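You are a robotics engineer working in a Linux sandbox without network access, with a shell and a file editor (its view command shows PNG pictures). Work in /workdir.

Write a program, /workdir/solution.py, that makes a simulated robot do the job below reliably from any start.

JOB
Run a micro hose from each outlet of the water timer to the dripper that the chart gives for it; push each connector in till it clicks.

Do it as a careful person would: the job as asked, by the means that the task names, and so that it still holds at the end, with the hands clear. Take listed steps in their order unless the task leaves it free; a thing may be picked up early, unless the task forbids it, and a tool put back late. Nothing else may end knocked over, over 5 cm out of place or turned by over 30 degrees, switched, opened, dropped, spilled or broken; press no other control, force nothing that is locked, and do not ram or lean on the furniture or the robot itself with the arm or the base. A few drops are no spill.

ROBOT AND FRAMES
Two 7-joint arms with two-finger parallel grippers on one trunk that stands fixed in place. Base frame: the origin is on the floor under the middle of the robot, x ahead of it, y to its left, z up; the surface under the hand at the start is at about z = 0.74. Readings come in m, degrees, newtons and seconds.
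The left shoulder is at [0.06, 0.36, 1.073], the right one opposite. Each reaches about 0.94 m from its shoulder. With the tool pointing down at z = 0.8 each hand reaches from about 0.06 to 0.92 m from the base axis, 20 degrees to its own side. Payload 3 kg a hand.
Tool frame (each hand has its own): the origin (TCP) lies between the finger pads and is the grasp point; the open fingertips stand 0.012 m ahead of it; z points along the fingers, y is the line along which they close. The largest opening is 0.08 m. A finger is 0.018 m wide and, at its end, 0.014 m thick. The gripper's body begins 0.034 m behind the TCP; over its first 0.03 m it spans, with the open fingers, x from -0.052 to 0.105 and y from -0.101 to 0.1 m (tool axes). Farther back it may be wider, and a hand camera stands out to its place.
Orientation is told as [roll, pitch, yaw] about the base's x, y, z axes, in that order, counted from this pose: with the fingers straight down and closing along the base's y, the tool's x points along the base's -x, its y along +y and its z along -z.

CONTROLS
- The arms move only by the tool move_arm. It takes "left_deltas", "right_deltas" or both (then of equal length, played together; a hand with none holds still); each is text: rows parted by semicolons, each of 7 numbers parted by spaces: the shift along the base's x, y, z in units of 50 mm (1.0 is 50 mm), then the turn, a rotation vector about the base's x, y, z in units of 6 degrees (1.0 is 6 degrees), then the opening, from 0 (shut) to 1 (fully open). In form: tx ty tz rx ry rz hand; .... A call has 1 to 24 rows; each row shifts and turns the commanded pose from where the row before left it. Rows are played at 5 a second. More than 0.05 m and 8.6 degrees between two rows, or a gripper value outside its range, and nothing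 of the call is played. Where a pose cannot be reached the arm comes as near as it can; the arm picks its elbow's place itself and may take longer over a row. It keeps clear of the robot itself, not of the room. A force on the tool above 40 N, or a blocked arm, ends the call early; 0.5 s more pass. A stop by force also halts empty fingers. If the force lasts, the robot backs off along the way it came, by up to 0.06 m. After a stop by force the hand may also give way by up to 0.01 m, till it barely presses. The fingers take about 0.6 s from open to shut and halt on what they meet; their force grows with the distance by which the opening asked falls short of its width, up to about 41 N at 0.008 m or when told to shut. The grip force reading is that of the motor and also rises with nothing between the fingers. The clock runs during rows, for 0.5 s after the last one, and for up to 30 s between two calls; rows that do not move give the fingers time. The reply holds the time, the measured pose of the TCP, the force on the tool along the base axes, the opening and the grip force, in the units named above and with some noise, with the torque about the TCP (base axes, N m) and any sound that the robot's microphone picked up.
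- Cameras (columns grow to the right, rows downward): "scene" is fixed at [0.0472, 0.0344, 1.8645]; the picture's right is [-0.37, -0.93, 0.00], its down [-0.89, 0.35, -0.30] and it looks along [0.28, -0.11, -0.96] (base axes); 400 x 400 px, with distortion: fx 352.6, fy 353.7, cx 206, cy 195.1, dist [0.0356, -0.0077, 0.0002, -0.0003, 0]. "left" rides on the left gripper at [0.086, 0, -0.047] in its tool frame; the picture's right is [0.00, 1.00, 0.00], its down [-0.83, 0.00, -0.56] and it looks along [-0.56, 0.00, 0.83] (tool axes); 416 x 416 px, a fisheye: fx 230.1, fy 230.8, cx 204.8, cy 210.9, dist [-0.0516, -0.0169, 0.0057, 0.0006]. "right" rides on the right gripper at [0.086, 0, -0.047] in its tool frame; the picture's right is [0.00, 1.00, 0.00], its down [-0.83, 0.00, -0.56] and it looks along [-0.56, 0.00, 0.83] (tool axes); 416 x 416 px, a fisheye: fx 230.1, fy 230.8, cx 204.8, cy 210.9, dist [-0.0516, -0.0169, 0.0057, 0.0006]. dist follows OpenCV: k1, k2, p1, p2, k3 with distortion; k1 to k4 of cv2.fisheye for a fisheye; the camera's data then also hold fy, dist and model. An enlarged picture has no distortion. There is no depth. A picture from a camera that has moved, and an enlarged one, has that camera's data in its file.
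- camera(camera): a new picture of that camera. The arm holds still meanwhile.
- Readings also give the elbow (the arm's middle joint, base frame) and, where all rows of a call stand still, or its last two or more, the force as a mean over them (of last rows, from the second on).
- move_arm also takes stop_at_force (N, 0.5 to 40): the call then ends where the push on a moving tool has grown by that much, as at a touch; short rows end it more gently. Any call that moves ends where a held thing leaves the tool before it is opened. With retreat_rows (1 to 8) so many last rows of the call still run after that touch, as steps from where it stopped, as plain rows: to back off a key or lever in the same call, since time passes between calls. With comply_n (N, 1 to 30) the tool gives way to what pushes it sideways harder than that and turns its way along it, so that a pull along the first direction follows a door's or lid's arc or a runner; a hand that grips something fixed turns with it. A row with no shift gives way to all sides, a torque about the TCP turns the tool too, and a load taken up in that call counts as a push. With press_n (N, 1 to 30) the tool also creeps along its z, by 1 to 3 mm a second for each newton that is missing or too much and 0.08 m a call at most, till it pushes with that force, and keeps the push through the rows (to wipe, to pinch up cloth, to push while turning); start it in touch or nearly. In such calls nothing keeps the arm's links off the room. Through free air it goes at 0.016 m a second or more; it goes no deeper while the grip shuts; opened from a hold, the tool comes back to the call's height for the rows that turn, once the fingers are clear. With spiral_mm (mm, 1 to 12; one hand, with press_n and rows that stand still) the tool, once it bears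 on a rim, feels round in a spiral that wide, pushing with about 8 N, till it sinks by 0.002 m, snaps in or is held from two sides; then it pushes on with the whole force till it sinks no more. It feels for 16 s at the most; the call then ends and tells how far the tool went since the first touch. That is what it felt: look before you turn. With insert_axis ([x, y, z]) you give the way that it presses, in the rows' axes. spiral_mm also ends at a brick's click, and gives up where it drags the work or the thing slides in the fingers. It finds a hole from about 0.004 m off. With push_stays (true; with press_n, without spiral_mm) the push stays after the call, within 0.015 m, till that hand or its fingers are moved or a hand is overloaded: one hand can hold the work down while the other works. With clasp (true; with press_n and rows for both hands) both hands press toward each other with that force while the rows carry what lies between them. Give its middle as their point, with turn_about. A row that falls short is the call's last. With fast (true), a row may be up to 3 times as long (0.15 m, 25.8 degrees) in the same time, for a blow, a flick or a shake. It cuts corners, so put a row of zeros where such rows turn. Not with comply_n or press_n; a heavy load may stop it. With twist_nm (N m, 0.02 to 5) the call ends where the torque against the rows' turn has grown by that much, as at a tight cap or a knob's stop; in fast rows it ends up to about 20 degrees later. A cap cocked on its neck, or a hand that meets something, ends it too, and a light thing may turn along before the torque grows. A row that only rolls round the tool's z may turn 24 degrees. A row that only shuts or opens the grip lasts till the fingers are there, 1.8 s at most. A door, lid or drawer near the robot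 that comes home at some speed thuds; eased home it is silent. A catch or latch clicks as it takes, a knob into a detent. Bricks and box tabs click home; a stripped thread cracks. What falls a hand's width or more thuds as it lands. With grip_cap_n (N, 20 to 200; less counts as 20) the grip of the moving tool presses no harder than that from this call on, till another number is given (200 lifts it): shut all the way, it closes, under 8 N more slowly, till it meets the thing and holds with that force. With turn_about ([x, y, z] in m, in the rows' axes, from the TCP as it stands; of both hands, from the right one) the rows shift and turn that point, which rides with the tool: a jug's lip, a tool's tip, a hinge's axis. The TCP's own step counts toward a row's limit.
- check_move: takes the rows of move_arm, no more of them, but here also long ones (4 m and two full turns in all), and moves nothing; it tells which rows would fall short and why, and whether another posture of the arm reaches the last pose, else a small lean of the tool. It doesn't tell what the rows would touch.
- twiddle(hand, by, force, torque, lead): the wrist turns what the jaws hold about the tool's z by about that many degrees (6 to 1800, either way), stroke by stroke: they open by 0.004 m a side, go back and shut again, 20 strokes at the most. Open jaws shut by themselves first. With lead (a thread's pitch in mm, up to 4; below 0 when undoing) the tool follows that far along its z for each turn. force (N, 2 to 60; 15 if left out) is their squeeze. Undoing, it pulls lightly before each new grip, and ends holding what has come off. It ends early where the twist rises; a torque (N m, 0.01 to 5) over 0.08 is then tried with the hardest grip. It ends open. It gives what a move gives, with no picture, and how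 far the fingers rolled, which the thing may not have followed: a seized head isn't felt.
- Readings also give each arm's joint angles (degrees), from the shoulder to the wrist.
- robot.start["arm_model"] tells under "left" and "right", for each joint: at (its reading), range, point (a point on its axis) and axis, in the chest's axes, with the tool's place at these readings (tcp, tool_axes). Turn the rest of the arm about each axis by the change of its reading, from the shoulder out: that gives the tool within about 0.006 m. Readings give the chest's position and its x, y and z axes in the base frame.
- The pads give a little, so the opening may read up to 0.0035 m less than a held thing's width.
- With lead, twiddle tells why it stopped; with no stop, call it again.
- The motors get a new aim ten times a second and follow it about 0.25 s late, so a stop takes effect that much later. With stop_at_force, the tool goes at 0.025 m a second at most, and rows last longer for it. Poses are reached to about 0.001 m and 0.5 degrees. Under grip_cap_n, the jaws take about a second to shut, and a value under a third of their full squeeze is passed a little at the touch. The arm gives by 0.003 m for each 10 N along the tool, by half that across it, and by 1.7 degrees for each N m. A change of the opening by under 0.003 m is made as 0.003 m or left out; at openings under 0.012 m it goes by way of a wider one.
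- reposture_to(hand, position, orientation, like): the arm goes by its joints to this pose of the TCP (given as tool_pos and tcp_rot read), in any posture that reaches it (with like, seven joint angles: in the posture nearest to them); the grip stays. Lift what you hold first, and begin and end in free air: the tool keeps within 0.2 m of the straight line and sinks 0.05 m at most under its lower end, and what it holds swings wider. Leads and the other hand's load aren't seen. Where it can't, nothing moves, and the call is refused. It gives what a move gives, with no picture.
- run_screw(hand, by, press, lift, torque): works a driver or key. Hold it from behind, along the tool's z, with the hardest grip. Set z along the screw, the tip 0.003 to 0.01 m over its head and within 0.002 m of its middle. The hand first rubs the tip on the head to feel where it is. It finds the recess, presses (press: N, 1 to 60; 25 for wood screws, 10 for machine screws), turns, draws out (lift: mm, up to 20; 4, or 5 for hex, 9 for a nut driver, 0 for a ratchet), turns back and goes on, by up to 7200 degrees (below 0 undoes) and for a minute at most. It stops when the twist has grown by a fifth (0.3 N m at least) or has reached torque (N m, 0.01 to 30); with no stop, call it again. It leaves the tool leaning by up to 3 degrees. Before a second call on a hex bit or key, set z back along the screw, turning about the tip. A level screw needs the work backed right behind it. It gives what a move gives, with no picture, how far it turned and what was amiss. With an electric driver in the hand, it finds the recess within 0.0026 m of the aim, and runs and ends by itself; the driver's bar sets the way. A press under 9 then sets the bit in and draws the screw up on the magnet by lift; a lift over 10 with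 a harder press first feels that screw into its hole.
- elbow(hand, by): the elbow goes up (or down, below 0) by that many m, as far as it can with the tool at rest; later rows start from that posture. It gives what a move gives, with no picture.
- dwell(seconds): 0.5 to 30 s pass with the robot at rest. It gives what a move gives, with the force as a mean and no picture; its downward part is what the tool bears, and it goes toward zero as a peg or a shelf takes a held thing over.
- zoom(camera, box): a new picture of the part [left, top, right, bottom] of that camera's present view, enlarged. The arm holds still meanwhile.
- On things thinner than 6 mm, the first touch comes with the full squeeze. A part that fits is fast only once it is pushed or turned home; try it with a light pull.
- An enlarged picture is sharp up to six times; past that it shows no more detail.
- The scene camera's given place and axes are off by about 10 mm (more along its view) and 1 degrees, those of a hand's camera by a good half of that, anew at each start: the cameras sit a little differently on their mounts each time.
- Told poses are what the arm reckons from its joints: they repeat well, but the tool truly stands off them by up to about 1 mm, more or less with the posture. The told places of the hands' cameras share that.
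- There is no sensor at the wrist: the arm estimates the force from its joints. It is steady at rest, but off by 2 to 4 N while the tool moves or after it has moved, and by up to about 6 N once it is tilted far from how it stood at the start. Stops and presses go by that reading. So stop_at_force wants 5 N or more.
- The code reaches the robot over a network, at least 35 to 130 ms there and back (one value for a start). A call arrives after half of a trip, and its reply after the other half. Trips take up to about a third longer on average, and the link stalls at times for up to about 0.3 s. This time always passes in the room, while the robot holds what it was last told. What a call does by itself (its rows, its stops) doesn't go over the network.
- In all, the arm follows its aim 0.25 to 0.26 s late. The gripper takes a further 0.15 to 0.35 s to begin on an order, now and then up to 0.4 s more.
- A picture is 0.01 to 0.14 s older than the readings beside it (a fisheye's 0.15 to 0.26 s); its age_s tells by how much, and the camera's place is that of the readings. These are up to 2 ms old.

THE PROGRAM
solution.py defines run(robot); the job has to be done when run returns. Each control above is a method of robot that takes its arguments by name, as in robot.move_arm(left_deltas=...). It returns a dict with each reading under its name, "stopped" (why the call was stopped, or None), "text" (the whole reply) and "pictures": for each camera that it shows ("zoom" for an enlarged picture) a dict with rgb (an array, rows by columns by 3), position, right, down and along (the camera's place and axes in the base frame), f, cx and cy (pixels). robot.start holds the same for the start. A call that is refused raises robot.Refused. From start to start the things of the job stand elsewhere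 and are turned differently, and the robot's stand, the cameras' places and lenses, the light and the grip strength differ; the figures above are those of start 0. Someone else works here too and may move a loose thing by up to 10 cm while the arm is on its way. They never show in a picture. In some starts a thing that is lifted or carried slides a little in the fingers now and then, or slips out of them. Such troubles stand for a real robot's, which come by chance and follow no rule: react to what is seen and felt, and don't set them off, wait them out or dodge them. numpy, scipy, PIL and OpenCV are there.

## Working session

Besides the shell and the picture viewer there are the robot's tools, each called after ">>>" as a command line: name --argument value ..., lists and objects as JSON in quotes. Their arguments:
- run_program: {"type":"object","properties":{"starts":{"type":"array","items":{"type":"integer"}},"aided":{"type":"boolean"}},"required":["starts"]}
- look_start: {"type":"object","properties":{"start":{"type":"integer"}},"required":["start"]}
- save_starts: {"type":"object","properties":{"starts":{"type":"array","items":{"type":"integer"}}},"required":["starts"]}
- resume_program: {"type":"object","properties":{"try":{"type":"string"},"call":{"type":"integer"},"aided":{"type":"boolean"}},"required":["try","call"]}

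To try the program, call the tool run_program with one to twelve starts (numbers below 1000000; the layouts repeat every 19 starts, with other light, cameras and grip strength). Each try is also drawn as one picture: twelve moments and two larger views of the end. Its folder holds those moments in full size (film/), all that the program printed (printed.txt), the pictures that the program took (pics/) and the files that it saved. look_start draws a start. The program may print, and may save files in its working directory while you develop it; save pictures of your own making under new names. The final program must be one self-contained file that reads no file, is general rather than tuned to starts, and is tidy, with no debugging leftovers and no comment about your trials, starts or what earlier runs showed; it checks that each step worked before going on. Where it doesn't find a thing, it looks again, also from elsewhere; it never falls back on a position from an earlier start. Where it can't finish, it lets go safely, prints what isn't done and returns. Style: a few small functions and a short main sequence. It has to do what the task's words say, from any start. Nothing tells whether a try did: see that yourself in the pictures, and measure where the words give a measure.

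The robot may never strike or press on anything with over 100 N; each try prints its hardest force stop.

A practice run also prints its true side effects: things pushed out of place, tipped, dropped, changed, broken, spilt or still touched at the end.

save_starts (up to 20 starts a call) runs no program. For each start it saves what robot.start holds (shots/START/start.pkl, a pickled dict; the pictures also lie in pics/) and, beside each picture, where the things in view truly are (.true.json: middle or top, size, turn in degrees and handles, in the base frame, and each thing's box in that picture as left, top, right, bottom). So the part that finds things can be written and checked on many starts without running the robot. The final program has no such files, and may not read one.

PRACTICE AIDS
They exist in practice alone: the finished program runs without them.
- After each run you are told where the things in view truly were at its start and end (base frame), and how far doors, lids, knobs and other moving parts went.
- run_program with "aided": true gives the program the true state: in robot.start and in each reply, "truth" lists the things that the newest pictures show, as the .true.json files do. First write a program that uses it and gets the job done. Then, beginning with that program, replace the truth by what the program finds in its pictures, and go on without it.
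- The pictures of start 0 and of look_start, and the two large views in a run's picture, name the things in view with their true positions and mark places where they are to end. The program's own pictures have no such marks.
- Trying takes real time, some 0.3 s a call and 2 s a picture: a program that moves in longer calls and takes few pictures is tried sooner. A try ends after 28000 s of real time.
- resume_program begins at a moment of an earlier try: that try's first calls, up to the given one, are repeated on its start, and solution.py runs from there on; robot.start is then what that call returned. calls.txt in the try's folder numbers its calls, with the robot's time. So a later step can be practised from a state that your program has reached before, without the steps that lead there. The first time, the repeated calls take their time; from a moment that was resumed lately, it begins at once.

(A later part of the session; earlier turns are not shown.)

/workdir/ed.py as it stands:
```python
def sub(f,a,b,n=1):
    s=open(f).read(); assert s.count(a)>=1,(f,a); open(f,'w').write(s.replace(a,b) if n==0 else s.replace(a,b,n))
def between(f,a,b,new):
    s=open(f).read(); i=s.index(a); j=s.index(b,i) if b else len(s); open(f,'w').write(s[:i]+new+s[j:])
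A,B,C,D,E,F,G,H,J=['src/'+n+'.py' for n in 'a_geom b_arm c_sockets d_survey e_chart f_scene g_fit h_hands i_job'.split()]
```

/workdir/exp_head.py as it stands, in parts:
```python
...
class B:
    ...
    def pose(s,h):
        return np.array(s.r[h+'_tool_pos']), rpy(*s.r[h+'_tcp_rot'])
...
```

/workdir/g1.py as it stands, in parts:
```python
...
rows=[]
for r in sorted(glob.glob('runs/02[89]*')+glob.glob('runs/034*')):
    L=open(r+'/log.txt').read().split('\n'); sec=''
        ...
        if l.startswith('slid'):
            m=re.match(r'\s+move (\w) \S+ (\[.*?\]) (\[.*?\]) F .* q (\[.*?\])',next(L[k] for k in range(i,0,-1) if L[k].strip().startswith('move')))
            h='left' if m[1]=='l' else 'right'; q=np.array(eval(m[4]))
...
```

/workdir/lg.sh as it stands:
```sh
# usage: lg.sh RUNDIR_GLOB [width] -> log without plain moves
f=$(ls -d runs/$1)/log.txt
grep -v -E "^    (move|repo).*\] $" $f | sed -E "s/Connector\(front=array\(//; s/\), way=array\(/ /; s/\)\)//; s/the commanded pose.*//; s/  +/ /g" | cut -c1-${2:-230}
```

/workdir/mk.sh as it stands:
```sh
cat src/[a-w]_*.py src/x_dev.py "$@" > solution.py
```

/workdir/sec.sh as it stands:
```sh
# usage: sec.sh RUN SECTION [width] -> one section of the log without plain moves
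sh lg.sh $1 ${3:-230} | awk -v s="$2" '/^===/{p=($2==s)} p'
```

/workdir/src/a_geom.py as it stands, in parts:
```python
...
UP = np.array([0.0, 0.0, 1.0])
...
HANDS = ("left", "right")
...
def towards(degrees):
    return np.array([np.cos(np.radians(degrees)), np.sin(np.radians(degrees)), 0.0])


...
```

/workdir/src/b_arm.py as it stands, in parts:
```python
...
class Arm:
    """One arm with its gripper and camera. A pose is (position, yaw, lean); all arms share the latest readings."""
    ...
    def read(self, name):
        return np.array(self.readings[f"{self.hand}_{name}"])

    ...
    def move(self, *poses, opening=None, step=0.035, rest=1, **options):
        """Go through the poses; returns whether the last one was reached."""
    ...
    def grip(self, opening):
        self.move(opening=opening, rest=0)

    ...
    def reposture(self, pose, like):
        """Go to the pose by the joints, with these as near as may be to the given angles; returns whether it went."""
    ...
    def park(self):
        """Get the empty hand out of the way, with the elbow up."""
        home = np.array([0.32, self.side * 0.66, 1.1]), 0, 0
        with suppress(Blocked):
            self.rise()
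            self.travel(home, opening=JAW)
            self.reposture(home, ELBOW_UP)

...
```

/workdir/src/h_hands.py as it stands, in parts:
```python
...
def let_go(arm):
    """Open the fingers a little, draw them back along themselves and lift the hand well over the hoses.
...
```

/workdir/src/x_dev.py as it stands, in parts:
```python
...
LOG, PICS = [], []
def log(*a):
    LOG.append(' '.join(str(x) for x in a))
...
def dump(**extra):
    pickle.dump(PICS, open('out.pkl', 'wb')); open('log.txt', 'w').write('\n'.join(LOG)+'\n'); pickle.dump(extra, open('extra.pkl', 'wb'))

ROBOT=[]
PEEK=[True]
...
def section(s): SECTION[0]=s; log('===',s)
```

View /workdir/runs/042_start84/film.png

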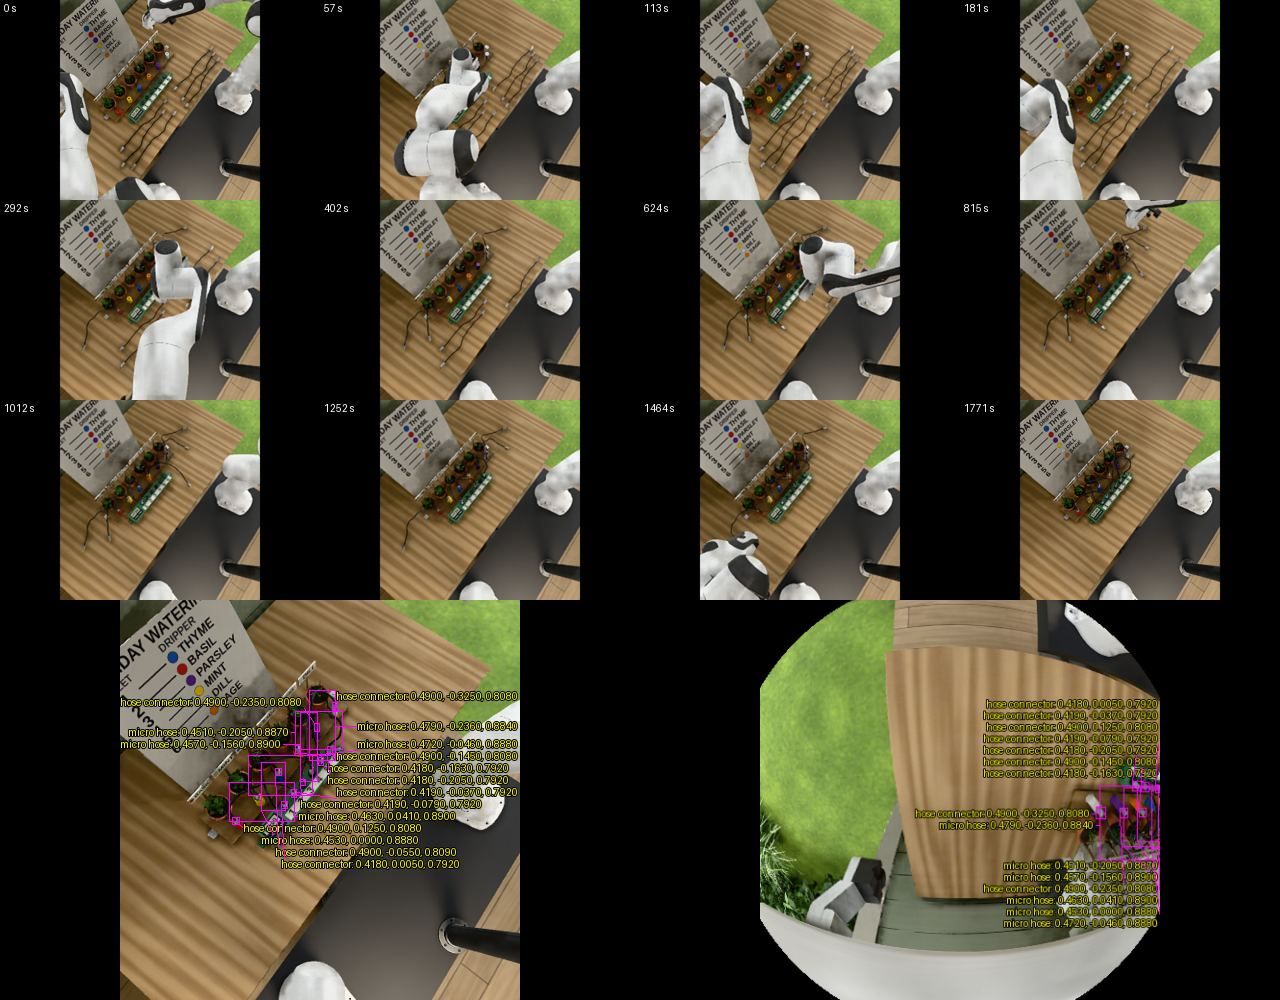

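```bash
cd /workdir && f(){ sed -E 's/  +/ /g; s/the commanded pose.*//' | cut -c1-${1:-260}; }; echo "## 84"; n=$(grep -n -E "above 40|40 N|force" runs/042_start84/log.txt | grep -v "^.*pressed" | grep -i -E "stop|ended" | head -1 | cut -d: -f1); grep -n "^===" runs/042_start84/log.txt | tr '\n' ' '; echo $n; sed -n "$((n-5)),$((n+4))p" runs/042_start84/log.txt | f 330; echo "## 92"; n=$(grep -n "^TROUBLE" runs/042_start92/log.txt | head -1 | cut -d: -f1); sed -n "$((n-14)),$((n+1))p" runs/042_start92/log.txt | f
```

```text
## 84
33:=== D0 90:=== D5 154:=== D1 255:=== D4 345:=== D2 399:=== D3 543:=== O2 629:=== O3 763:=== O1 819:=== O4 905:=== O0 1027:=== O5 1134:=== end 1016
pushed [-9.8328 -0.8715 21.8254] False
 move l 1562.3 [0.4078, -0.0413, 0.8064] [-0.7, -42.6, -0.2] F [-2.8, 5.8, 0.7] w 0.0211 q [118, 52, -61, 141, -23, -8, 99] 
 move l 1563.8 [0.4116, -0.0391, 0.8071] [-0.3, -40.0, 0.1] F [-1.2, 1.1, 0.2] w 0.0206 q [115, 48, -59, 140, -24, -6, 97] 
 move l 1565.1 [0.412, -0.0377, 0.8074] [0.0, -40.0, 0.0] F [-1.6, 3.5, 1.4] w 0.0138 q [115, 48, -59, 140, -24, -6, 97] 
regrip 0.0138 [-1.6 3.5 1.4]
 move l 1566.6 [0.4115, -0.0373, 0.8033] [-0.1, -40.5, 0.3] F [-0.9, 0.5, 1.0] w 0.0136 q [115, 50, -59, 140, -24, -6, 97] ['heard: snap', 'stopped in row 5 (left hand): the force on the tool passed its limit at 40 N (the readings are from after the stop); 
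pressed 30 [-0.9 0.5 1. ] 7
 move l 1567.6 [0.4115, -0.0372, 0.8033] [-0.2, -40.5, 0.3] F [-2.2, 1.1, 1.2] w 0.0136 q [115, 50, -59, 140, -24, -6, 97] 
pushed [-6.9328 -0.0715 19.0254] True
 move l 1568.9 [0.4115, -0.0372, 0.8033] [-0.2, -40.5, 0.3] F [-2.1, 0.7, 1.1] w 0.0236 q [115, 50, -59, 140, -24, -6, 97] 
## 92
 [ 0.0878 -0.4375 0.7522] [0. 0. 0. 0. 0.42 1.14] 
 [0.0021 0.3621 0.7507] [0.01 0.93 0. 0. 0. 0. ] 
 [0.0983 0.4867 0.7491] [1.15 0.01 0. 0. 0. 0. ]
fetch 0 [] 1.00
lay_out [-0.0721 -0.2022 0.7494] [-0.0271 -0.2066 0.7606] 23.83383983686911 -> [-0.123 -0.1317 0.7695] 23.99999999999998
 move r 846.2 [0.355, -0.1965, 1.05] [0.0, 10.1, 0.0] F [0.5, -0.5, 0.4] w 0.0802 q [14, -32, 12, 150, 11, 70, 19] 
 move r 848.4 [0.4407, -0.4076, 1.0496] [0.0, 0.1, 23.9] F [-0.2, -0.5, -0.2] w 0.0281 q [4, -28, -11, 150, -6, 58, -26] 
 move r 850.6 [0.4412, -0.407, 0.8304] [0.0, 0.1, 23.9] F [0.2, -0.2, 0.1] w 0.0281 q [7, 5, -13, 159, 3, 17, -33] 
 move r 851.9 [0.4418, -0.4081, 0.776] [0.0, 0.1, 23.9] F [0.0, -0.5, 0.5] w 0.0281 q [2, 16, -6, 156, 13, 8, -40] 
 move r 853.3 [0.441, -0.4079, 0.7607] [0.2, -0.2, 23.6] F [-0.2, -0.8, 0.2] w 0.0281 q [-1, 20, -3, 156, 14, 5, -42] 
 move r 854.5 [0.4411, -0.4078, 0.761] [0.2, -0.2, 23.6] F [0.0, -1.2, 0.1] w 0.0042 q [-1, 20, -3, 156, 14, 5, -42] 
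 move r 858.0 [0.4405, -0.4079, 0.83] [-0.4, -0.3, 23.6] F [0.2, -1.5, 1.2] w 0.0042 q [10, 5, -16, 159, 4, 16, -33] 
 move r 863.6 [0.3457, -0.333, 0.829] [0.1, 0.2, 24.4] F [0.2, -0.1, 0.1] w 0.0042 q [53, -11, -60, 174, -38, 15, 6] 
 move r 864.5 [0.3462, -0.3323, 0.811] [0.0, 0.2, 24.4] F [0.7, -1.3, 0.2] w 0.0042 q [78, -4, -82, 174, -29, 8, 0] ["right hand out of reach, approached as far as the arm can: row 2 (row 2: the arm would meet the robot's body; short by 0.011 m and 0.0 degrees
TROUBLE the right hand did not get where it should
peek 124 trouble
```

```bash
cd /workdir && f(){ sed -E 's/  +/ /g; s/the commanded pose.*//; s/F \[[^]]*\] w [0-9.]+//' | cut -c1-${1:-260}; }; echo "## 83"; n=$(grep -n "^stuck" runs/042_start83/log.txt | head -1 | cut -d: -f1); sed -n "$((n-4)),$((n+22))p" runs/042_start83/log.txt | f 200
```

```text
## 83
 move r 899.0 [0.4594, -0.2546, 0.8021] [0.1, -50.2, 0.3]  q [102, -64, -114, 161, -162, 64, 111] 
 move r 900.6 [0.4209, -0.2554, 0.8344] [-0.6, -50.1, 0.9]  q [94, -61, -107, 170, -158, 65, 110] 
 move r 901.6 [0.4177, -0.2556, 0.8547] [0.0, -42.7, 0.4]  q [88, -62, -99, 170, -143, 60, 102] ["right hand out of reach, approached as far as the arm can: row 2 (row 2: the arm would meet the robot'
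 move r 902.3 [0.4176, -0.2556, 0.8546] [0.0, -42.8, 0.4]  q [88, -62, -99, 170, -143, 60, 102] ["right hand out of reach, approached as far as the arm can: row 1 (row 1: the arm would meet the robot'
stuck 0.055 15
 move r 903.1 [0.4176, -0.2556, 0.8546] [0.0, -42.8, 0.4]  q [88, -62, -99, 170, -143, 60, 102] ["right hand out of reach, approached as far as the arm can: row 1 (row 1: the arm would meet the robot'
 move r 903.9 [0.4176, -0.2556, 0.8546] [0.0, -42.8, 0.4]  q [88, -62, -99, 170, -143, 60, 102] ["right hand out of reach, approached as far as the arm can: row 1 (row 1: the arm would meet the robot'
stuck 0.055 50.20004291641736
 move r 904.7 [0.4176, -0.2556, 0.8546] [0.0, -42.8, 0.4]  q [88, -62, -99, 170, -143, 60, 102] ["right hand out of reach, approached as far as the arm can: row 1 (row 1: the arm would meet the robot'
 move r 905.4 [0.4176, -0.2556, 0.8546] [0.0, -42.8, 0.4]  q [88, -62, -99, 170, -143, 60, 102] ["right hand out of reach, approached as far as the arm can: row 1 (row 1: the arm would meet the robot'
stuck 0.035 15
 move r 906.8 [0.4193, -0.2546, 0.8713] [-0.1, -44.3, 0.6]  q [81, -82, -104, 173, -148, 72, 85] ["right hand out of reach, approached as far as the arm can: row 1 (row 1: the arm would meet the robot
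 move r 907.6 [0.4193, -0.2546, 0.8711] [-0.1, -44.3, 0.6]  q [81, -82, -104, 173, -148, 72, 85] ["right hand out of reach, approached as far as the arm can: row 1 (row 1: the arm would meet the robot
stuck 0.035 50.20004291641736
peek 129 plugged
 move r 908.6 [0.4193, -0.2546, 0.8711] [-0.1, -44.3, 0.6]  q [81, -82, -104, 173, -148, 72, 85] ["right hand out of reach, approached as far as the arm can: row 1 (row 1: the arm would meet the robot
cannot right [[0.32, -0.66, 1.1, 0.0, 0.0]] right hand would fall short: row 1 (row 1: the arm would meet the robot's body; short by 0.476 m and 44.0 degrees; another posture of the arm reaches the la
travel [10, -10, 10, 130, 0, 55, 0]
 repo r 913.3 [0.3203, -0.6601, 1.1003] [-0.1, -0.1, -0.1]  q [-19, -31, -27, 142, -15, 67, -36] 
 move r 914.8 [0.3202, -0.6601, 1.1004] [-0.1, -0.1, -0.1]  q [-19, -32, -27, 142, -15, 67, -36] 
 repo r 915.6 [0.3202, -0.6601, 1.1004] [-0.1, -0.1, -0.1]  q [-19, -32, -27, 142, -15, 67, -36] 
=== O1
 move r 919.2 [0.5355, -0.479, 1.0458] [-0.1, 20.2, -0.1]  q [-4, 3, -9, 116, -4, 81, -11] 
 move r 921.5 [0.3284, -0.4807, 1.0505] [0.0, 9.8, 0.1]  q [-10, -41, -12, 157, -11, 73, -14] 
 move r 924.4 [0.3208, -0.6593, 1.0996] [0.0, 0.1, 0.1]  q [-16, -32, -29, 142, -16, 68, -35] 
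 repo r 925.3 [0.3203, -0.6597, 1.0999] [0.0, 0.2, 0.2]  q [-19, -31, -27, 142, -15, 68, -36] 
 move l 929.5 [0.5315, 0.1716, 1.0375] [0.1, 20.0, 0.1]  q [8, 6, 11, 113, 6, 79, 18] 
```

```bash
cd /workdir && f(){ sed -E 's/  +/ /g; s/the commanded pose.*//; s/F \[[^]]*\] w [0-9.]+//; s/right hand out of reach, approached as far as the arm can//' | cut -c1-${1:-260}; }; for s in 90 92 97; do echo "## $s"; for n in $(grep -n "^stuck" runs/042_start$s/log.txt | cut -d: -f1 | awk 'NR==1||$1>p+10{print} {p=$1}'); do sed -n "$((n-4)),$((n+4))p" runs/042_start$s/log.txt | f 190; echo; done; done; grep -B12 -A3 "^room 0.2[01]" runs/042_start97/log.txt | f 150 | tail -32
```

```text
## 90
 move r 929.2 [0.4562, -0.255, 0.8013] [0.1, -51.9, 0.1]  q [104, -61, -115, 162, -164, 64, 116] 
 move r 930.8 [0.4169, -0.2553, 0.8317] [0.1, -51.8, 0.1]  q [94, -62, -109, 170, -162, 66, 112] 
 move r 931.8 [0.4133, -0.2552, 0.8539] [-0.3, -44.0, 0.3]  q [88, -62, -99, 171, -145, 62, 103] [": row 2 (row 2: the arm would meet the robot's body; short by 0.011 m and 4.0 degrees)"]
 move r 932.5 [0.4132, -0.2552, 0.8538] [-0.3, -44.1, 0.3]  q [88, -62, -100, 171, -145, 62, 103] [": row 1 (row 1: the arm would meet the robot's body; short by 0.034 m and 5.0 degrees)"]
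stuck 0.055 15
 move r 933.3 [0.4132, -0.2552, 0.8538] [-0.3, -44.1, 0.3]  q [88, -62, -100, 171, -145, 62, 103] [": row 1 (row 1: the arm would meet the robot's body; short by 0.026 m and 3.0 degrees)"]
 move r 934.1 [0.4132, -0.2552, 0.8538] [-0.3, -44.1, 0.3]  q [88, -62, -100, 171, -145, 62, 103] [": row 1 (row 1: the arm would meet the robot's body; short by 0.034 m and 1.0 degrees)"]
stuck 0.055 51.900042373740455
 move r 934.8 [0.4132, -0.2552, 0.8538] [-0.3, -44.1, 0.3]  q [88, -62, -100, 171, -145, 62, 103] [": row 1 (row 1: the arm would meet the robot's body; short by 0.015 m and 6.0 degrees)"]

## 92
 move r 1522.7 [0.4612, -0.2635, 0.8047] [0.2, -42.9, -0.3]  q [100, -63, -111, 159, -151, 58, 105] 
 move r 1524.3 [0.4273, -0.2637, 0.8411] [0.2, -42.8, -0.3]  q [90, -60, -102, 167, -146, 58, 104] 
 move r 1525.0 [0.4245, -0.2639, 0.8524] [-0.1, -39.6, -0.1]  q [88, -60, -98, 167, -138, 56, 100] [": row 1 (row 1: the arm would meet the robot's body; short by 0.011 m and 3.0 degrees)"]
 move r 1525.8 [0.4246, -0.2638, 0.8524] [0.0, -39.6, -0.1]  q [88, -60, -98, 167, -138, 56, 100] [": row 1 (row 1: the arm would meet the robot's body; short by 0.035 m and 4.0 degrees)"]
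stuck 0.055 15
 move r 1526.5 [0.4245, -0.2635, 0.8534] [0.0, -39.6, -0.1]  q [88, -60, -98, 168, -138, 56, 100] [": row 1 (row 1: the arm would meet the robot's body; short by 0.026 m and 1.0 degrees)"]
 move r 1527.3 [0.4245, -0.2635, 0.8534] [0.0, -39.6, -0.1]  q [88, -60, -98, 168, -138, 56, 100] [": row 1 (row 1: the arm would meet the robot's body; short by 0.035 m and 1.0 degrees)"]
stuck 0.055 42.90017406460537
 move r 1529.2 [0.4258, -0.2637, 0.9301] [0.1, -15.0, 0.3]  q [72, -38, -67, 162, -69, 38, 63] 

## 97
 move r 1445.3 [0.4111, -0.2114, 0.8024] [-0.3, -42.8, -11.7]  q [-33, -94, 126, 157, 128, 38, -5] 
 move r 1446.9 [0.3779, -0.2045, 0.8387] [-0.3, -42.8, -11.7]  q [-30, -79, 120, 163, 120, 28, -5] 
 move r 1448.1 [0.357, -0.1997, 0.93] [0.2, -42.8, -12.1]  q [-16, -70, 99, 173, 91, 26, 8] 
 move r 1449.1 [0.3591, -0.1983, 0.9524] [0.3, -43.0, -12.1]  q [-12, -82, 96, 174, 89, 39, 9] [': row 1 (row 1: joint 4 at its end (1 is at the shoulder); short by 0.011 m and 0.0 degrees)'
stuck 0.055 42.80039154369514
 move r 1450.7 [0.3567, -0.2002, 0.952] [0.1, -15.1, -12.2]  q [-27, -72, 74, 166, 70, 61, -1] 
 move r 1452.3 [0.3566, -0.2011, 1.0599] [-0.3, -15.0, -11.5]  q [-29, -77, 55, 159, 52, 74, 0] 
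peek 198 plugged
 move r 1456.3 [0.3203, -0.6601, 1.1006] [-0.2, 0.1, -0.1]  q [-68, -29, 17, 142, 9, 66, -56] 

 move r 1130.8 [0.4286, -0.5217, 0.7612] [0.3, 26.6, 35.7]  q [1, 25, -18, 142, -24, 34, -30] 
 move r 1132.4 [0.4285, -0.5214, 0.8208] [-0.2, 26.4, 35.5]  q [2, 14, -19, 144, -25, 42, -31] 
held 158 [14.4225 0.3157 24.7012] 48.5 0.91 0.0136
 move r 1135.1 [0.4444, -0.4594, 0.99] [0.0, 10.1, 35.3]  q [4, -16, -16, 147, -14, 56, -38] 
 move r 1137.7 [0.3402, -0.2864, 0.9997] [-0.1, 0.1, 0.4]  q [12, -44, 3, 169, 2, 56, 13] 
 move r 1140.1 [0.3574, -0.1283, 0.9198] [0.0, -20.1, 0.0]  q [5, -21, 39, 169, -4, 12, 48] 
 move r 1142.1 [0.4093, -0.1293, 0.8522] [0.4, -53.9, -0.8]  q [-54, -62, 113, 167, -2, -32, 86] 
 move r 1143.4 [0.41, -0.1295, 0.842] [0.3, -47.2, 0.2]  q [-60, -54, 113, 166, -6, -32, 79] 
room 0.212
 move r 1144.9 [0.4095, -0.1269, 0.8527] [0.0, -53.7, -11.9]  q [-48, -59, 112, 165, 5, -15, 86] 
 move r 1145.9 [0.4101, -0.1277, 0.8415] [-0.3, -47.0, -12.0]  q [-53, -51, 112, 164, 1, -15, 83] 
room 0.223
--
refit 194 Connector(front=array([ 0.459 , -0.6294, 0.7484]), way=array([-0.6262, -0.7597, -0.1752])) 0.61 0.69 moved [-0.1085 -0.5821 1.4782]
 move r 1404.7 [0.4705, -0.6152, 0.7761] [0.1, 37.2, 50.5]  q [6, 33, -28, 130, -32, 39, -42] 
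 move r 1406.2 [0.4702, -0.6168, 0.759] [0.2, 37.1, 50.6]  q [6, 36, -28, 129, -32, 37, -41] 
refit 195 Connector(front=array([ 0.4595, -0.6295, 0.7478]), way=array([-0.6442, -0.7593, -0.0922])) 0.85 0.66 moved [ 0.4845 -0.1357 -0.6412]
 move r 1407.8 [0.4705, -0.6164, 0.7591] [0.0, 37.6, 50.5]  q [6, 36, -28, 128, -32, 38, -41] 
 move r 1409.4 [0.4699, -0.6162, 0.819] [0.0, 37.6, 50.5]  q [8, 26, -30, 131, -34, 44, -43] 
held 196 [13.9714 0.4753 25.6239] 47.4 0.89 0.0136
 move r 1412.2 [0.4755, -0.5545, 0.9904] [-0.1, 9.9, 50.7]  q [6, -8, -28, 139, -17, 52, -62] 
 move r 1415.1 [0.3399, -0.3759, 0.9996] [0.1, 0.1, -0.2]  q [4, -47, -8, 170, -7, 57, 2] 
 move r 1418.2 [0.3573, -0.2132, 0.9206] [0.1, -20.1, -0.1]  q [-23, -58, 78, 171, 80, 41, -17] 
 move r 1420.5 [0.4093, -0.2138, 0.8518] [-0.2, -53.7, 0.0]  q [-34, -85, 122, 160, 150, 26, -39] 
 move r 1421.9 [0.4082, -0.2131, 0.8427] [-0.1, -47.5, 0.3]  q [-33, -87, 121, 162, 142, 34, -32] 
room 0.207
 move r 1423.5 [0.409, -0.2112, 0.8521] [-0.1, -53.7, -12.1]  q [-34, -87, 124, 158, 128, 21, -8] 
 move r 1424.5 [0.408, -0.2109, 0.8423] [0.1, -47.2, -12.0]  q [-34, -86, 122, 160, 125, 29, -8] 
room 0.216
slid 197 [-0.0407 -0.3736 -3.7845] 0.91 0.0136
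 move r 1426.2 [0.4093, -0.2115, 0.8153] [0.2, -46.8, -12.1]  q [-33, -91, 126, 158, 129, 32, -5] 
 move r 1435.2 [0.4094, -0.211, 0.8045] [0.6, -48.9, -11.8]  q [-33, -93, 129, 156, 132, 29, -5] ['the right tool went since the first touch: [0.0003,
```

```bash
cd /workdir && cat > g2.py <<'E'
import glob,re,numpy as np
seen={}
for r in sorted(glob.glob('runs/02[89]*')+glob.glob('runs/034*')+glob.glob('runs/042*')):
    L=open(r+'/log.txt').read().split('\n'); sec=''
    for i,l in enumerate(L):
        if l.startswith('==='): sec=l[4:]
        if l.startswith('slid'):
            m=re.match(r'\s+move (\w) \S+ (\[.*?\]) (\[.*?\]) F .* q (\[.*?\])',next(L[k] for k in range(i,0,-1) if L[k].strip().startswith('move')))
            p,a,q=map(lambda s:np.array(eval(s)),m.groups()[1:]); s=1 if m[1]=='l' else -1
            span=np.hypot(p[0]-0.151-0.06,p[1]-0.36*s)
            if span<0.36:
                key=(m[1],round(p[0]+0.008,2),round(p[1],2),sec[0],int(round(a[2]/12))*12,'%+d%+d%+d'%(np.sign(q[0]),np.sign(q[1]),round(q[4]/150)))
                seen.setdefault(key,[]).append((p,q))
print(len(seen))
C=[(('left' if k[0]=='l' else 'right'),v[-1][0].round(3).tolist(),k[4],v[-1][1].tolist(),len(v)) for k,v in sorted(seen.items())]
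for k,c in zip(sorted(seen),C): print(k,c[3],c[4])
open('c2.py','w').write('CASES='+repr(C)+'\n')
E
python g2.py
```

```text
58
('l', np.float64(0.49), np.float64(0.13), 'D', 0, '-1+1-1') [-56, 66, 80, 152, -135, 75, 112] 1
('l', np.float64(0.49), np.float64(0.17), 'D', 0, '-1+1-1') [-66, 59, 80, 155, -135, 65, 111] 2
('l', np.float64(0.49), np.float64(0.17), 'D', 0, '-1-1+1') [-52, -80, 110, 149, 131, 31, -40] 1
('l', np.float64(0.49), np.float64(0.18), 'D', 0, '-1+1-1') [-66, 57, 81, 155, -132, 63, 110] 1
('l', np.float64(0.49), np.float64(0.18), 'D', 0, '-1-1+1') [-54, -74, 110, 148, 134, 27, -47] 4
('r', np.float64(0.42), np.float64(-0.26), 'O', 0, '-1-1+1') [-40, -82, 119, 164, 150, 35, -47] 1
('r', np.float64(0.42), np.float64(-0.25), 'O', -24, '-1-1+1') [-47, -72, 122, 158, 119, 15, -7] 1
('r', np.float64(0.42), np.float64(-0.25), 'O', -12, '-1-1+1') [-44, -76, 119, 160, 139, 23, -33] 2
('r', np.float64(0.42), np.float64(-0.21), 'O', -12, '-1-1+1') [-34, -86, 122, 160, 125, 29, -8] 1
('r', np.float64(0.42), np.float64(-0.21), 'O', 0, '-1-1+1') [-43, -73, 116, 159, 148, 25, -52] 4
('r', np.float64(0.42), np.float64(-0.2), 'O', 0, '-1-1+1') [-41, -75, 116, 159, 144, 26, -47] 1
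('r', np.float64(0.42), np.float64(-0.16), 'O', 0, '-1-1+1') [-42, -72, 116, 153, 140, 20, -43] 7
('r', np.float64(0.42), np.float64(-0.15), 'O', 0, '-1-1+1') [-42, -72, 116, 152, 138, 18, -41] 3
('r', np.float64(0.42), np.float64(-0.13), 'O', -12, '-1-1+0') [-53, -51, 112, 164, 1, -15, 83] 3
('r', np.float64(0.42), np.float64(-0.13), 'O', 0, '-1-1+0') [-60, -54, 113, 166, -6, -31, 80] 7
('r', np.float64(0.42), np.float64(-0.11), 'O', 0, '-1-1+0') [-58, -55, 111, 164, -10, -29, 84] 7
('r', np.float64(0.42), np.float64(-0.08), 'O', 0, '-1-1+0') [-54, -57, 108, 160, -18, -23, 93] 2
('r', np.float64(0.47), np.float64(-0.31), 'O', 0, '+1-1-1') [89, -52, -104, 161, -153, 47, 110] 3
('r', np.float64(0.47), np.float64(-0.26), 'O', 0, '+1-1-1') [97, -56, -103, 162, -149, 56, 110] 6
('r', np.float64(0.47), np.float64(-0.26), 'O', 0, '-1-1+1') [-57, -74, 112, 156, 150, 33, -65] 2
('r', np.float64(0.47), np.float64(-0.25), 'O', 0, '+1-1-1') [98, -57, -103, 162, -148, 58, 111] 4
('r', np.float64(0.47), np.float64(-0.25), 'O', 0, '-1-1+1') [-56, -77, 113, 156, 150, 35, -62] 3
('r', np.float64(0.47), np.float64(-0.21), 'O', 0, '-1-1+1') [-52, -77, 113, 153, 145, 30, -54] 14
('r', np.float64(0.47), np.float64(-0.2), 'O', -12, '-1-1+1') [-60, -64, 116, 147, 132, 14, -42] 1
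('r', np.float64(0.47), np.float64(-0.2), 'O', 0, '-1-1+1') [-54, -73, 112, 152, 138, 28, -52] 2
('r', np.float64(0.47), np.float64(-0.18), 'O', 0, '-1-1+1') [-52, -76, 114, 150, 139, 26, -48] 3
('r', np.float64(0.47), np.float64(-0.16), 'O', 0, '-1-1+1') [-50, -77, 114, 148, 138, 25, -44] 4
('r', np.float64(0.47), np.float64(-0.13), 'O', 0, '-1-1+1') [-50, -74, 115, 144, 133, 20, -40] 12
('r', np.float64(0.49), np.float64(-0.38), 'D', 0, '-1-1+1') [-85, -41, 101, 157, 152, 35, -115] 4
('r', np.float64(0.49), np.float64(-0.33), 'D', 0, '-1-1+1') [-76, -51, 104, 156, 153, 32, -100] 2
('r', np.float64(0.49), np.float64(-0.29), 'D', 0, '-1-1+1') [-68, -59, 106, 154, 149, 30, -84] 3
('r', np.float64(0.49), np.float64(-0.28), 'D', 0, '-1-1+1') [-67, -60, 107, 154, 150, 30, -83] 5
('r', np.float64(0.49), np.float64(-0.27), 'D', 0, '-1-1+1') [-66, -59, 106, 154, 149, 29, -82] 4
('r', np.float64(0.49), np.float64(-0.24), 'D', 0, '-1-1+1') [-60, -69, 109, 152, 142, 30, -64] 2
('r', np.float64(0.49), np.float64(-0.2), 'D', 0, '-1-1+1') [-55, -74, 110, 150, 137, 28, -51] 3
('r', np.float64(0.49), np.float64(-0.19), 'D', 0, '-1-1+1') [-62, -60, 111, 146, 144, 18, -69] 5
('r', np.float64(0.49), np.float64(-0.18), 'D', 0, '-1-1+1') [-56, -72, 110, 148, 139, 25, -54] 4
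('r', np.float64(0.52), np.float64(-0.21), 'O', 0, '-1+1-1') [-67, 60, 75, 152, -143, 61, 110] 2
('r', np.float64(0.52), np.float64(-0.2), 'O', 0, '-1+1-1') [-68, 60, 75, 153, -142, 62, 110] 2
('r', np.float64(0.52), np.float64(-0.16), 'O', 0, '-1-1+1') [-64, -68, 114, 139, 143, 19, -62] 4
('r', np.float64(0.54), np.float64(-0.43), 'D', 0, '+1+1+1') [17, 12, -23, 143, 158, 21, -160] 3
('r', np.float64(0.54), np.float64(-0.38), 'D', 0, '+1+1+1') [67, 23, -61, 144, 156, 22, -138] 2
('r', np.float64(0.54), np.float64(-0.38), 'D', 0, '+1-1-1') [86, -55, -106, 149, -144, 36, 94] 3
('r', np.float64(0.54), np.float64(-0.38), 'D', 0, '-1+1-1') [-101, 73, 74, 152, -145, 46, 79] 2
('r', np.float64(0.54), np.float64(-0.37), 'D', 0, '+1-1-1') [85, -57, -106, 149, -146, 37, 94] 1
('r', np.float64(0.54), np.float64(-0.37), 'D', 0, '-1+1-1') [-100, 71, 74, 151, -147, 45, 82] 4
('r', np.float64(0.54), np.float64(-0.34), 'D', 0, '+1-1-1') [90, -60, -105, 150, -143, 44, 94] 3
('r', np.float64(0.54), np.float64(-0.33), 'D', 0, '-1-1+1') [-92, -40, 110, 145, 154, 26, -115] 3
('r', np.float64(0.54), np.float64(-0.32), 'D', 0, '-1-1+1') [-92, -39, 109, 146, 153, 25, -114] 1
('r', np.float64(0.54), np.float64(-0.29), 'D', 0, '+1-1-1') [96, -63, -103, 152, -144, 52, 97] 1
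('r', np.float64(0.54), np.float64(-0.29), 'D', 0, '-1-1+1') [-81, -51, 108, 145, 148, 26, -94] 5
('r', np.float64(0.54), np.float64(-0.28), 'D', 0, '+1-1-1') [97, -62, -103, 152, -142, 52, 97] 3
('r', np.float64(0.54), np.float64(-0.28), 'D', 0, '-1-1+1') [-81, -53, 108, 145, 148, 27, -92] 3
('r', np.float64(0.54), np.float64(-0.25), 'D', 0, '-1-1+1') [-70, -72, 108, 146, 141, 33, -66] 3
('r', np.float64(0.54), np.float64(-0.24), 'D', 0, '-1-1+1') [-76, -57, 111, 142, 145, 22, -82] 3
('r', np.float64(0.54), np.float64(-0.23), 'D', 0, '-1-1+1') [-74, -59, 110, 143, 146, 23, -81] 1
('r', np.float64(0.54), np.float64(-0.2), 'D', 0, '-1-1+1') [-66, -72, 110, 142, 138, 28, -59] 1
('r', np.float64(0.54), np.float64(-0.19), 'D', 0, '-1-1+1') [-64, -76, 109, 143, 136, 30, -54] 2
```

```bash
cd /workdir && python - <<'E'
exec(open('ed.py').read())
between(H,'def let_go(arm):','def fly_over','''def let_go(arm):
    """Open the fingers a little, draw them back and lift the hand well over the hoses.

    With the elbow out, the hand must come upright at once; with the elbow in, its wrist may not allow that.
    """
    arm.grip(0.024)
    position, yaw, lean = arm.pose
    upright = [(0.022, 0.018, 36), (0.038, 0.04, 22), (0.05, 0.13, 15), (0.05, 0.26, 15)]
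    leaning = [(0.035, 0.035, lean), (0.055, 0.13, lean), (0.055, 0.26, lean)]
    elbow_out = arm.side * (arm.read("elbow") - arm.shoulder)[1] > 0.1
    for way in [upright if elbow_out else leaning, upright[1:], leaning[1:]]:
        risen = arm.pose[0][2] - position[2]
        poses = [(position - back * towards(yaw) + max(up, risen) * UP, yaw, lean) for back, up, lean in way]
        if risen > 0.2 or arm.move(*poses, step=0.02, rest=0):
            return
        log('stuck', '%.2f' % arm.pose[0][2], '%.0f' % arm.pose[2])  # dev


''')
E
python - <<'E'
exec(open('/workdir/c2.py').read())
out=[c for c in CASES if (c[3][4]*(1 if c[0]=='right' else -1)<-100 or abs(c[3][0])<70 and c[3][1]*(1 if c[0]=='right' else -1)>0)]
print(len(out))
sel=[]
for c in CASES:
    k=(c[0],round(c[1][0],2),round(c[1][1]/0.04),c[2],tuple(int(v>0) for v in c[3][:2]),round(c[3][4]/150))
    if k not in [s[0] for s in sel]: sel.append((k,c))
sel=[c for k,c in sel if c[3][3]>=149 or c[3][1]*(1 if c[0]=='right' else -1)>0]
print(len(sel)); open('/workdir/c3.py','w').write('CASES='+repr(sel)+'\n')
E
cat > e16.py <<'E'
def say(*a): open('res.txt','a').write(' '.join(map(str,a))+'\n')
def run(robot):
    ROBOT.append(robot); PEEK[0]=False
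    readings=dict(robot.start); l,r=[Arm(robot,h,readings) for h in HANDS]; l.other,r.other=r,l; l.park(); r.park()
    try:
        for h,p,yaw,q,n in CASES:
            arm=l if h=='left' else r; p=np.array(p); out=[]
            for lean,dx in ((43,0.0),(51,-0.003)):
                section('%s %s %s'%(h,p,lean)); n0=len(LOG)
                arm.move(opening=0.0135)
                if not arm.reposture((p,yaw,47),q): out.append('refused'); continue
                dq=abs(arm.read('joint angles')-q).max()
                ok=arm.move((p+[dx,0,-0.041],yaw,lean),step=0.01)
                let_go(arm); T=LOG[n0:]
                out.append('| L%d dq%.0f %s %s top %.2f %s'%(lean,dq,'' if ok else 'SHORT',[t for t in T if t.startswith('stuck')] or '',arm.pose[0][2],'LEANT'*('leant' in ' '.join(T))))
                arm.park()
            say(h[0],p[:2],yaw,[q[i] for i in (0,1,4)],*out)
    finally: dump()
E
sh mk.sh e16.py c3.py
```

```text
16
31
```

>>> run_program --starts '[11]'

```text
start 11: the program ran to its end; ended at 1317 s after 685 calls; force stops 0; side effects: none; picture: runs/043_start11/film.png
truly, at the start (base frame, m): micro hose middle [0.493, 0.163, 0.746]; hose connector middle [0.459, 0.342, 0.747], turned -67.0 degrees; hose connector middle [0.5, -0.022, 0.747], turned -174.0 degrees; micro hose middle [0.506, -0.344, 0.744]; hose connector middle [0.48, -0.161, 0.747], turned -176.0 degrees; hose connector middle [0.538, -0.527, 0.747], turned -170.0 degrees; micro hose middle [0.494, 0.202, 0.746]; hose connector middle [0.519, 0.387, 0.747], turned 178.0 degrees; hose connector middle [0.454, 0.02, 0.747], turned -138.0 degrees; micro hose middle [0.569, -0.244, 0.746]; hose connector middle [0.497, -0.074, 0.747], turned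 -164.0 degrees; hose connector middle [0.683, -0.384, 0.748], turned -39.0 degrees; micro hose middle [0.579, 0.235, 0.744]; hose connector middle [0.601, 0.42, 0.747], turned 173.0 degrees; hose connector middle [0.558, 0.049, 0.747], turned 173.0 degrees; micro hose middle [0.603, -0.294, 0.744]
truly, at the end (base frame, m): micro hose middle [0.498, 0.16, 0.746]; hose connector middle [0.463, 0.335, 0.748], turned -65.0 degrees; hose connector middle [0.5, -0.023, 0.748], turned -176.0 degrees; micro hose middle [0.506, -0.344, 0.744]; hose connector middle [0.48, -0.161, 0.747], turned -177.0 degrees; hose connector middle [0.538, -0.527, 0.747], turned -172.0 degrees; micro hose middle [0.495, 0.202, 0.746]; hose connector middle [0.519, 0.387, 0.748], turned -3.0 degrees; hose connector middle [0.454, 0.02, 0.747], turned -108.0 degrees; micro hose middle [0.569, -0.244, 0.746]; hose connector middle [0.497, -0.074, 0.747], turned -164.0 degrees; hose connector middle [0.683, -0.384, 0.748], turned -39.0 degrees; micro hose middle [0.579, 0.235, 0.744]; hose connector middle [0.601, 0.42, 0.747], turned 173.0 degrees; hose connector middle [0.558, 0.049, 0.747], turned 173.0 degrees; micro hose middle [0.603, -0.294, 0.744]
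```

```bash
cd /workdir && sed -E 's/  +/ /g' runs/043_start11/res.txt
```

```text
l [0.481 0.126] 0 [-56, 66, -135] | L43 dq2 top 1.08 | L51 dq1 top 1.08 
l [0.481 0.174] 0 [-66, 59, -135] | L43 dq4 top 1.08 | L51 dq4 top 1.08 
l [0.48 0.175] 0 [-52, -80, 131] | L43 dq4 top 1.08 | L51 dq3 top 1.08 
r [ 0.412 -0.256] 0 [-40, -82, 150] | L43 dq1 ['stuck 0.88 43'] top 1.06 | L51 dq1 SHORT ['stuck 0.87 50'] top 1.07 
r [ 0.408 -0.252] -24 [-47, -72, 119] | L43 dq1 ['stuck 0.93 43'] top 1.06 | L51 dq1 top 1.06 
r [ 0.412 -0.255] -12 [-44, -76, 139] | L43 dq1 top 1.06 | L51 dq1 top 1.06 
r [ 0.408 -0.211] -12 [-34, -86, 125] refused refused
r [ 0.41 -0.213] 0 [-43, -73, 148] | L43 dq2 top 1.06 | L51 dq3 ['stuck 0.92 51'] top 1.06 
r [ 0.412 -0.163] 0 [-42, -72, 140] | L43 dq3 top 1.06 | L51 dq2 top 1.06 
r [ 0.41 -0.128] -12 [-53, -51, 1] | L43 dq1 top 1.06 | L51 dq2 top 1.06 
r [ 0.412 -0.128] 0 [-60, -54, -6] | L43 dq3 top 1.07 | L51 dq4 SHORT top 1.09 
r [ 0.411 -0.079] 0 [-54, -57, -18] | L43 dq3 top 1.06 | L51 dq2 top 1.06 
r [ 0.465 -0.307] 0 [89, -52, -153] | L43 dq1 ['stuck 0.91 17', 'stuck 0.92 19'] top 1.06 | L51 dq1 SHORT ['stuck 0.91 18', 'stuck 0.93 19'] top 1.07 
r [ 0.464 -0.264] 0 [97, -56, -149] | L43 dq1 top 1.06 | L51 dq1 top 1.06 
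r [ 0.462 -0.256] 0 [-57, -74, 150] | L43 dq1 top 1.06 | L51 dq2 top 1.06 
r [ 0.46 -0.254] 0 [98, -57, -148] | L43 dq1 top 1.06 | L51 dq0 top 1.06 
r [ 0.461 -0.213] 0 [-52, -77, 145] | L43 dq1 top 1.07 | L51 dq1 top 1.06 
r [ 0.462 -0.18 ] 0 [-52, -76, 139] | L43 dq2 top 1.06 | L51 dq2 top 1.06 
r [ 0.481 -0.376] 0 [-85, -41, 152] | L43 dq4 top 1.08 | L51 dq4 top 1.08 
r [ 0.482 -0.326] 0 [-76, -51, 153] | L43 dq3 top 1.08 | L51 dq3 top 1.08 
r [ 0.482 -0.286] 0 [-68, -59, 149] | L43 dq4 top 1.08 | L51 dq4 top 1.08 
r [ 0.484 -0.235] 0 [-60, -69, 142] | L43 dq3 top 1.08 | L51 dq3 top 1.08 
r [ 0.481 -0.196] 0 [-55, -74, 137] | L43 dq2 top 1.08 | L51 dq2 top 1.08 
r [ 0.512 -0.206] 0 [-67, 60, -143] | L43 dq1 top 1.06 | L51 dq1 top 1.06 
r [ 0.536 -0.427] 0 [17, 12, 158] | L43 dq2 top 1.08 | L51 dq2 top 1.08 
r [ 0.534 -0.375] 0 [67, 23, 156] | L43 dq4 top 1.08 | L51 dq4 top 1.08 
r [ 0.532 -0.375] 0 [86, -55, -144] | L43 dq4 top 1.08 | L51 dq4 top 1.08 
r [ 0.531 -0.376] 0 [-101, 73, -145] | L43 dq2 top 1.08 | L51 dq2 top 1.08 
r [ 0.535 -0.375] 0 [-100, 71, -147] | L43 dq1 top 1.08 | L51 dq1 top 1.08 
r [ 0.534 -0.336] 0 [90, -60, -143] | L43 dq5 top 1.08 | L51 dq5 top 1.08 
r [ 0.531 -0.286] 0 [96, -63, -144] | L43 dq1 top 1.08 | L51 dq1 top 1.08 
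```

```bash
cd /workdir && f(){ sed -E 's/  +/ /g; s/the commanded pose.*//; s/right hand out of reach, approached as far as the arm can//; s/ q \[[^]]*\]//' | cut -c1-${1:-260}; }; for n in $(grep -n "left the tool" runs/042_start90/log.txt | cut -d: -f1); do sed -n "$((n-4)),$((n+4))p" runs/042_start90/log.txt | f 220; echo; done; echo "## 84"; sh sec.sh 042_start84 D3 200 | grep -v "^hole" | head -40; grep -B6 "^TROUBLE the connector is not held" runs/042_start84/log.txt | f 200
```

```text
 move r 837.6 [0.4037, -0.3514, 0.7737] [0.2, 0.1, -6.9] F [-0.3, -0.8, 0.2] w 0.0278 
 move r 839.1 [0.4041, -0.3508, 0.7561] [-0.4, -0.3, -6.9] F [1.0, -2.1, 0.5] w 0.0278 
 move r 840.4 [0.4041, -0.3508, 0.7563] [0.1, -0.4, -6.9] F [-0.1, -1.8, 0.5] w 0.0139 
 move r 843.8 [0.4041, -0.3513, 0.8223] [0.0, 0.5, -6.9] F [-0.7, -0.9, -1.2] w 0.0139 
 move r 849.7 [0.3432, -0.3084, 0.8223] [-0.1, -0.2, 15.4] F [-1.9, -0.4, 0.1] w 0.0 ['stopped in row 5 (right hand): the held thing left the tool; 
TROUBLE the right hand did not get where it should
peek 117 trouble
 move r 851.0 [0.3431, -0.3088, 0.8222] [0.0, -0.2, 15.4] F [-1.3, 0.5, -0.1] w 0.0281 
 move r 853.0 [0.3431, -0.3087, 1.0502] [0.0, -0.4, 15.5] F [1.2, -0.5, 0.4] w 0.0281 

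 move r 1443.8 [0.5385, -0.6177, 0.7618] [-0.3, 26.9, 53.8] F [-1.0, -2.0, 1.5] w 0.0284 
 move r 1445.1 [0.5384, -0.6178, 0.7618] [0.3, 27.0, 54.1] F [-0.7, -1.9, 3.2] w 0.0136 
 move r 1446.9 [0.5381, -0.6185, 0.8221] [0.3, 27.0, 54.1] F [0.1, -0.5, -0.3] w 0.0136 
held 205 [17.4588 0.1967 25.9386] 51.1 0.89 0.0136
 move r 1448.3 [0.5382, -0.5935, 0.8867] [-0.3, 20.1, 53.5] F [-2.0, -0.2, 0.0] w 0.0 ['stopped in row 4 (right hand): the held thing left the tool; 
TROUBLE the right hand did not get where it should
peek 206 trouble
 move r 1449.6 [0.5381, -0.5933, 0.8868] [-0.3, 20.0, 53.5] F [-1.1, -0.8, 0.2] w 0.0281 
 move r 1451.3 [0.5383, -0.5934, 1.0503] [0.2, 20.1, 53.6] F [-1.7, -0.3, 1.8] w 0.0281 

## 84
=== D3
scene [96, 97, 98, 99, 100, 101]
end [-0.1977 -0.4275 0.7465] [-0.0573 -0.9956 -0.0736] 4.00
end [-0.1034 0.2104 0.7494] [-0.944 0.0833 -0.3192] 1.02
end [-0.2113 -0.0384 0.7522] [-0.0683 0.9953 0.0682] 4.00
end [-0.0037 -0.367 0.7525] [-0.8738 -0.4304 -0.2264] 1.05
end [ 0.1034 -0.4898 0.7515] [-0.4189 -0.9033 0.0924] 1.20
end [0.01 0.3748 0.7534] [-0.7745 0.5844 -0.2423] 5.01
end [0.0952 0.5027 0.7502] [-0.4039 0.9148 -0.0028] 5.17
traced [-0.1034 0.2104 0.7494] [0.0688 0.0416 0.8318] 0.63
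traced [-0.0037 -0.367 0.7525] [ 0.0724 -0.1342 0.8261] 0.80
traced [ 0.1034 -0.4898 0.7515] [ 0.0686 -0.2246 0.8273] 0.74
traced [-0.1977 -0.4275 0.7465] [-0.2099 -0.0653 0.7488] 0.90
fetch 0 [] 4.00
TROUBLE a hose lies out of reach
peek 102 trouble
scene [103, 104, 105, 106, 107, 108]
end [-0.2101 -0.0387 0.7519] [-0.0329 0.9969 0.0716] 4.00
end [-0.1934 -0.4271 0.7485] [ 0.0488 -0.9988 -0.0064] 4.00
end [-0.1032 0.2109 0.7454] [-0.9071 0.0956 -0.41 ] 0.07
end [-0.0023 -0.3667 0.7534] [-0.8879 -0.4125 -0.2037] 5.08
end [ 0.1062 -0.4915 0.7479] [-0.3302 -0.9427 -0.0476] 5.10
end [0.0116 0.3776 0.7447] [-0.6731 0.6024 -0.429 ] 0.11
end [0.0962 0.5032 0.7483] [-0.4057 0.9137 0.0242] 1.12
traced [-0.1032 0.2109 0.7454] [0.0704 0.0441 0.8266] 0.57
traced [0.0116 0.3776 0.7447] [0.0379 0.1346 0.9449] 0.48
traced [0.0962 0.5032 0.7483] [0.0713 0.2256 0.8234] 0.58
traced [-0.2101 -0.0387 0.7519] [-0.1945 -0.4003 0.7489] 0.92
fetch 0 [] 4.00
lay_out [-0.2101 -0.0387 0.7519] [-0.2095 -0.0586 0.7563] -88.1541143743332 -> [-0.1647 0.0287 0.7617] -93.99999999999997
LAID
peek 109 laid
scene [110, 111, 112, 113, 114, 115]
end [-0.1949 -0.3364 0.7518] [-0.0795 -0.9945 0.0685] 4.00
end [-0.1623 0.0495 0.7524] [0.0904 0.9923 0.0845] 4.00
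end [-0.1031 0.211 0.746 ] [-0.9031 0.0868 -0.4205] 0.07
end [-0.0021 -0.3658 0.755 ] [-0.8758 -0.4329 -0.2137] 1.03
end [ 0.1021 -0.4893 0.7501] [-0.5374 -0.8416 0.0527] 1.30
end [0.0975 0.5045 0.7455] [-0.3352 0.934 -0.1237] 4.30
end [0.0095 0.376 0.749 ] [-0.7654 0.5675 -0.3036] 5.08
 move r 1056.8 [0.2773, -0.2632, 0.8207] [-0.3, 28.2, -9.5] F [1.4, 0.7, -0.1] w 0.0136 
held 164 [18.8477 0.0508 24.8063] 55.2 0.94 0.0136
 move r 1058.4 [0.2779, -0.2627, 0.9501] [0.3, 28.1, -9.4] F [1.5, 1.2, -2.0] w 0.0136 
 move r 1059.3 [0.2779, -0.2645, 0.9499] [0.2, 28.1, -9.4] F [1.4, 1.7, -1.8] w 0.0134 
 move r 1061.8 [0.2774, -0.2635, 0.7844] [-0.3, 28.0, -9.2] F [1.8, -0.2, 0.3] w 0.0134 
 move r 1063.4 [0.2779, -0.2643, 0.7636] [0.0, 28.3, -9.4] F [1.5, 1.1, 0.6] w 0.0134 
TROUBLE the connector is not held well
```

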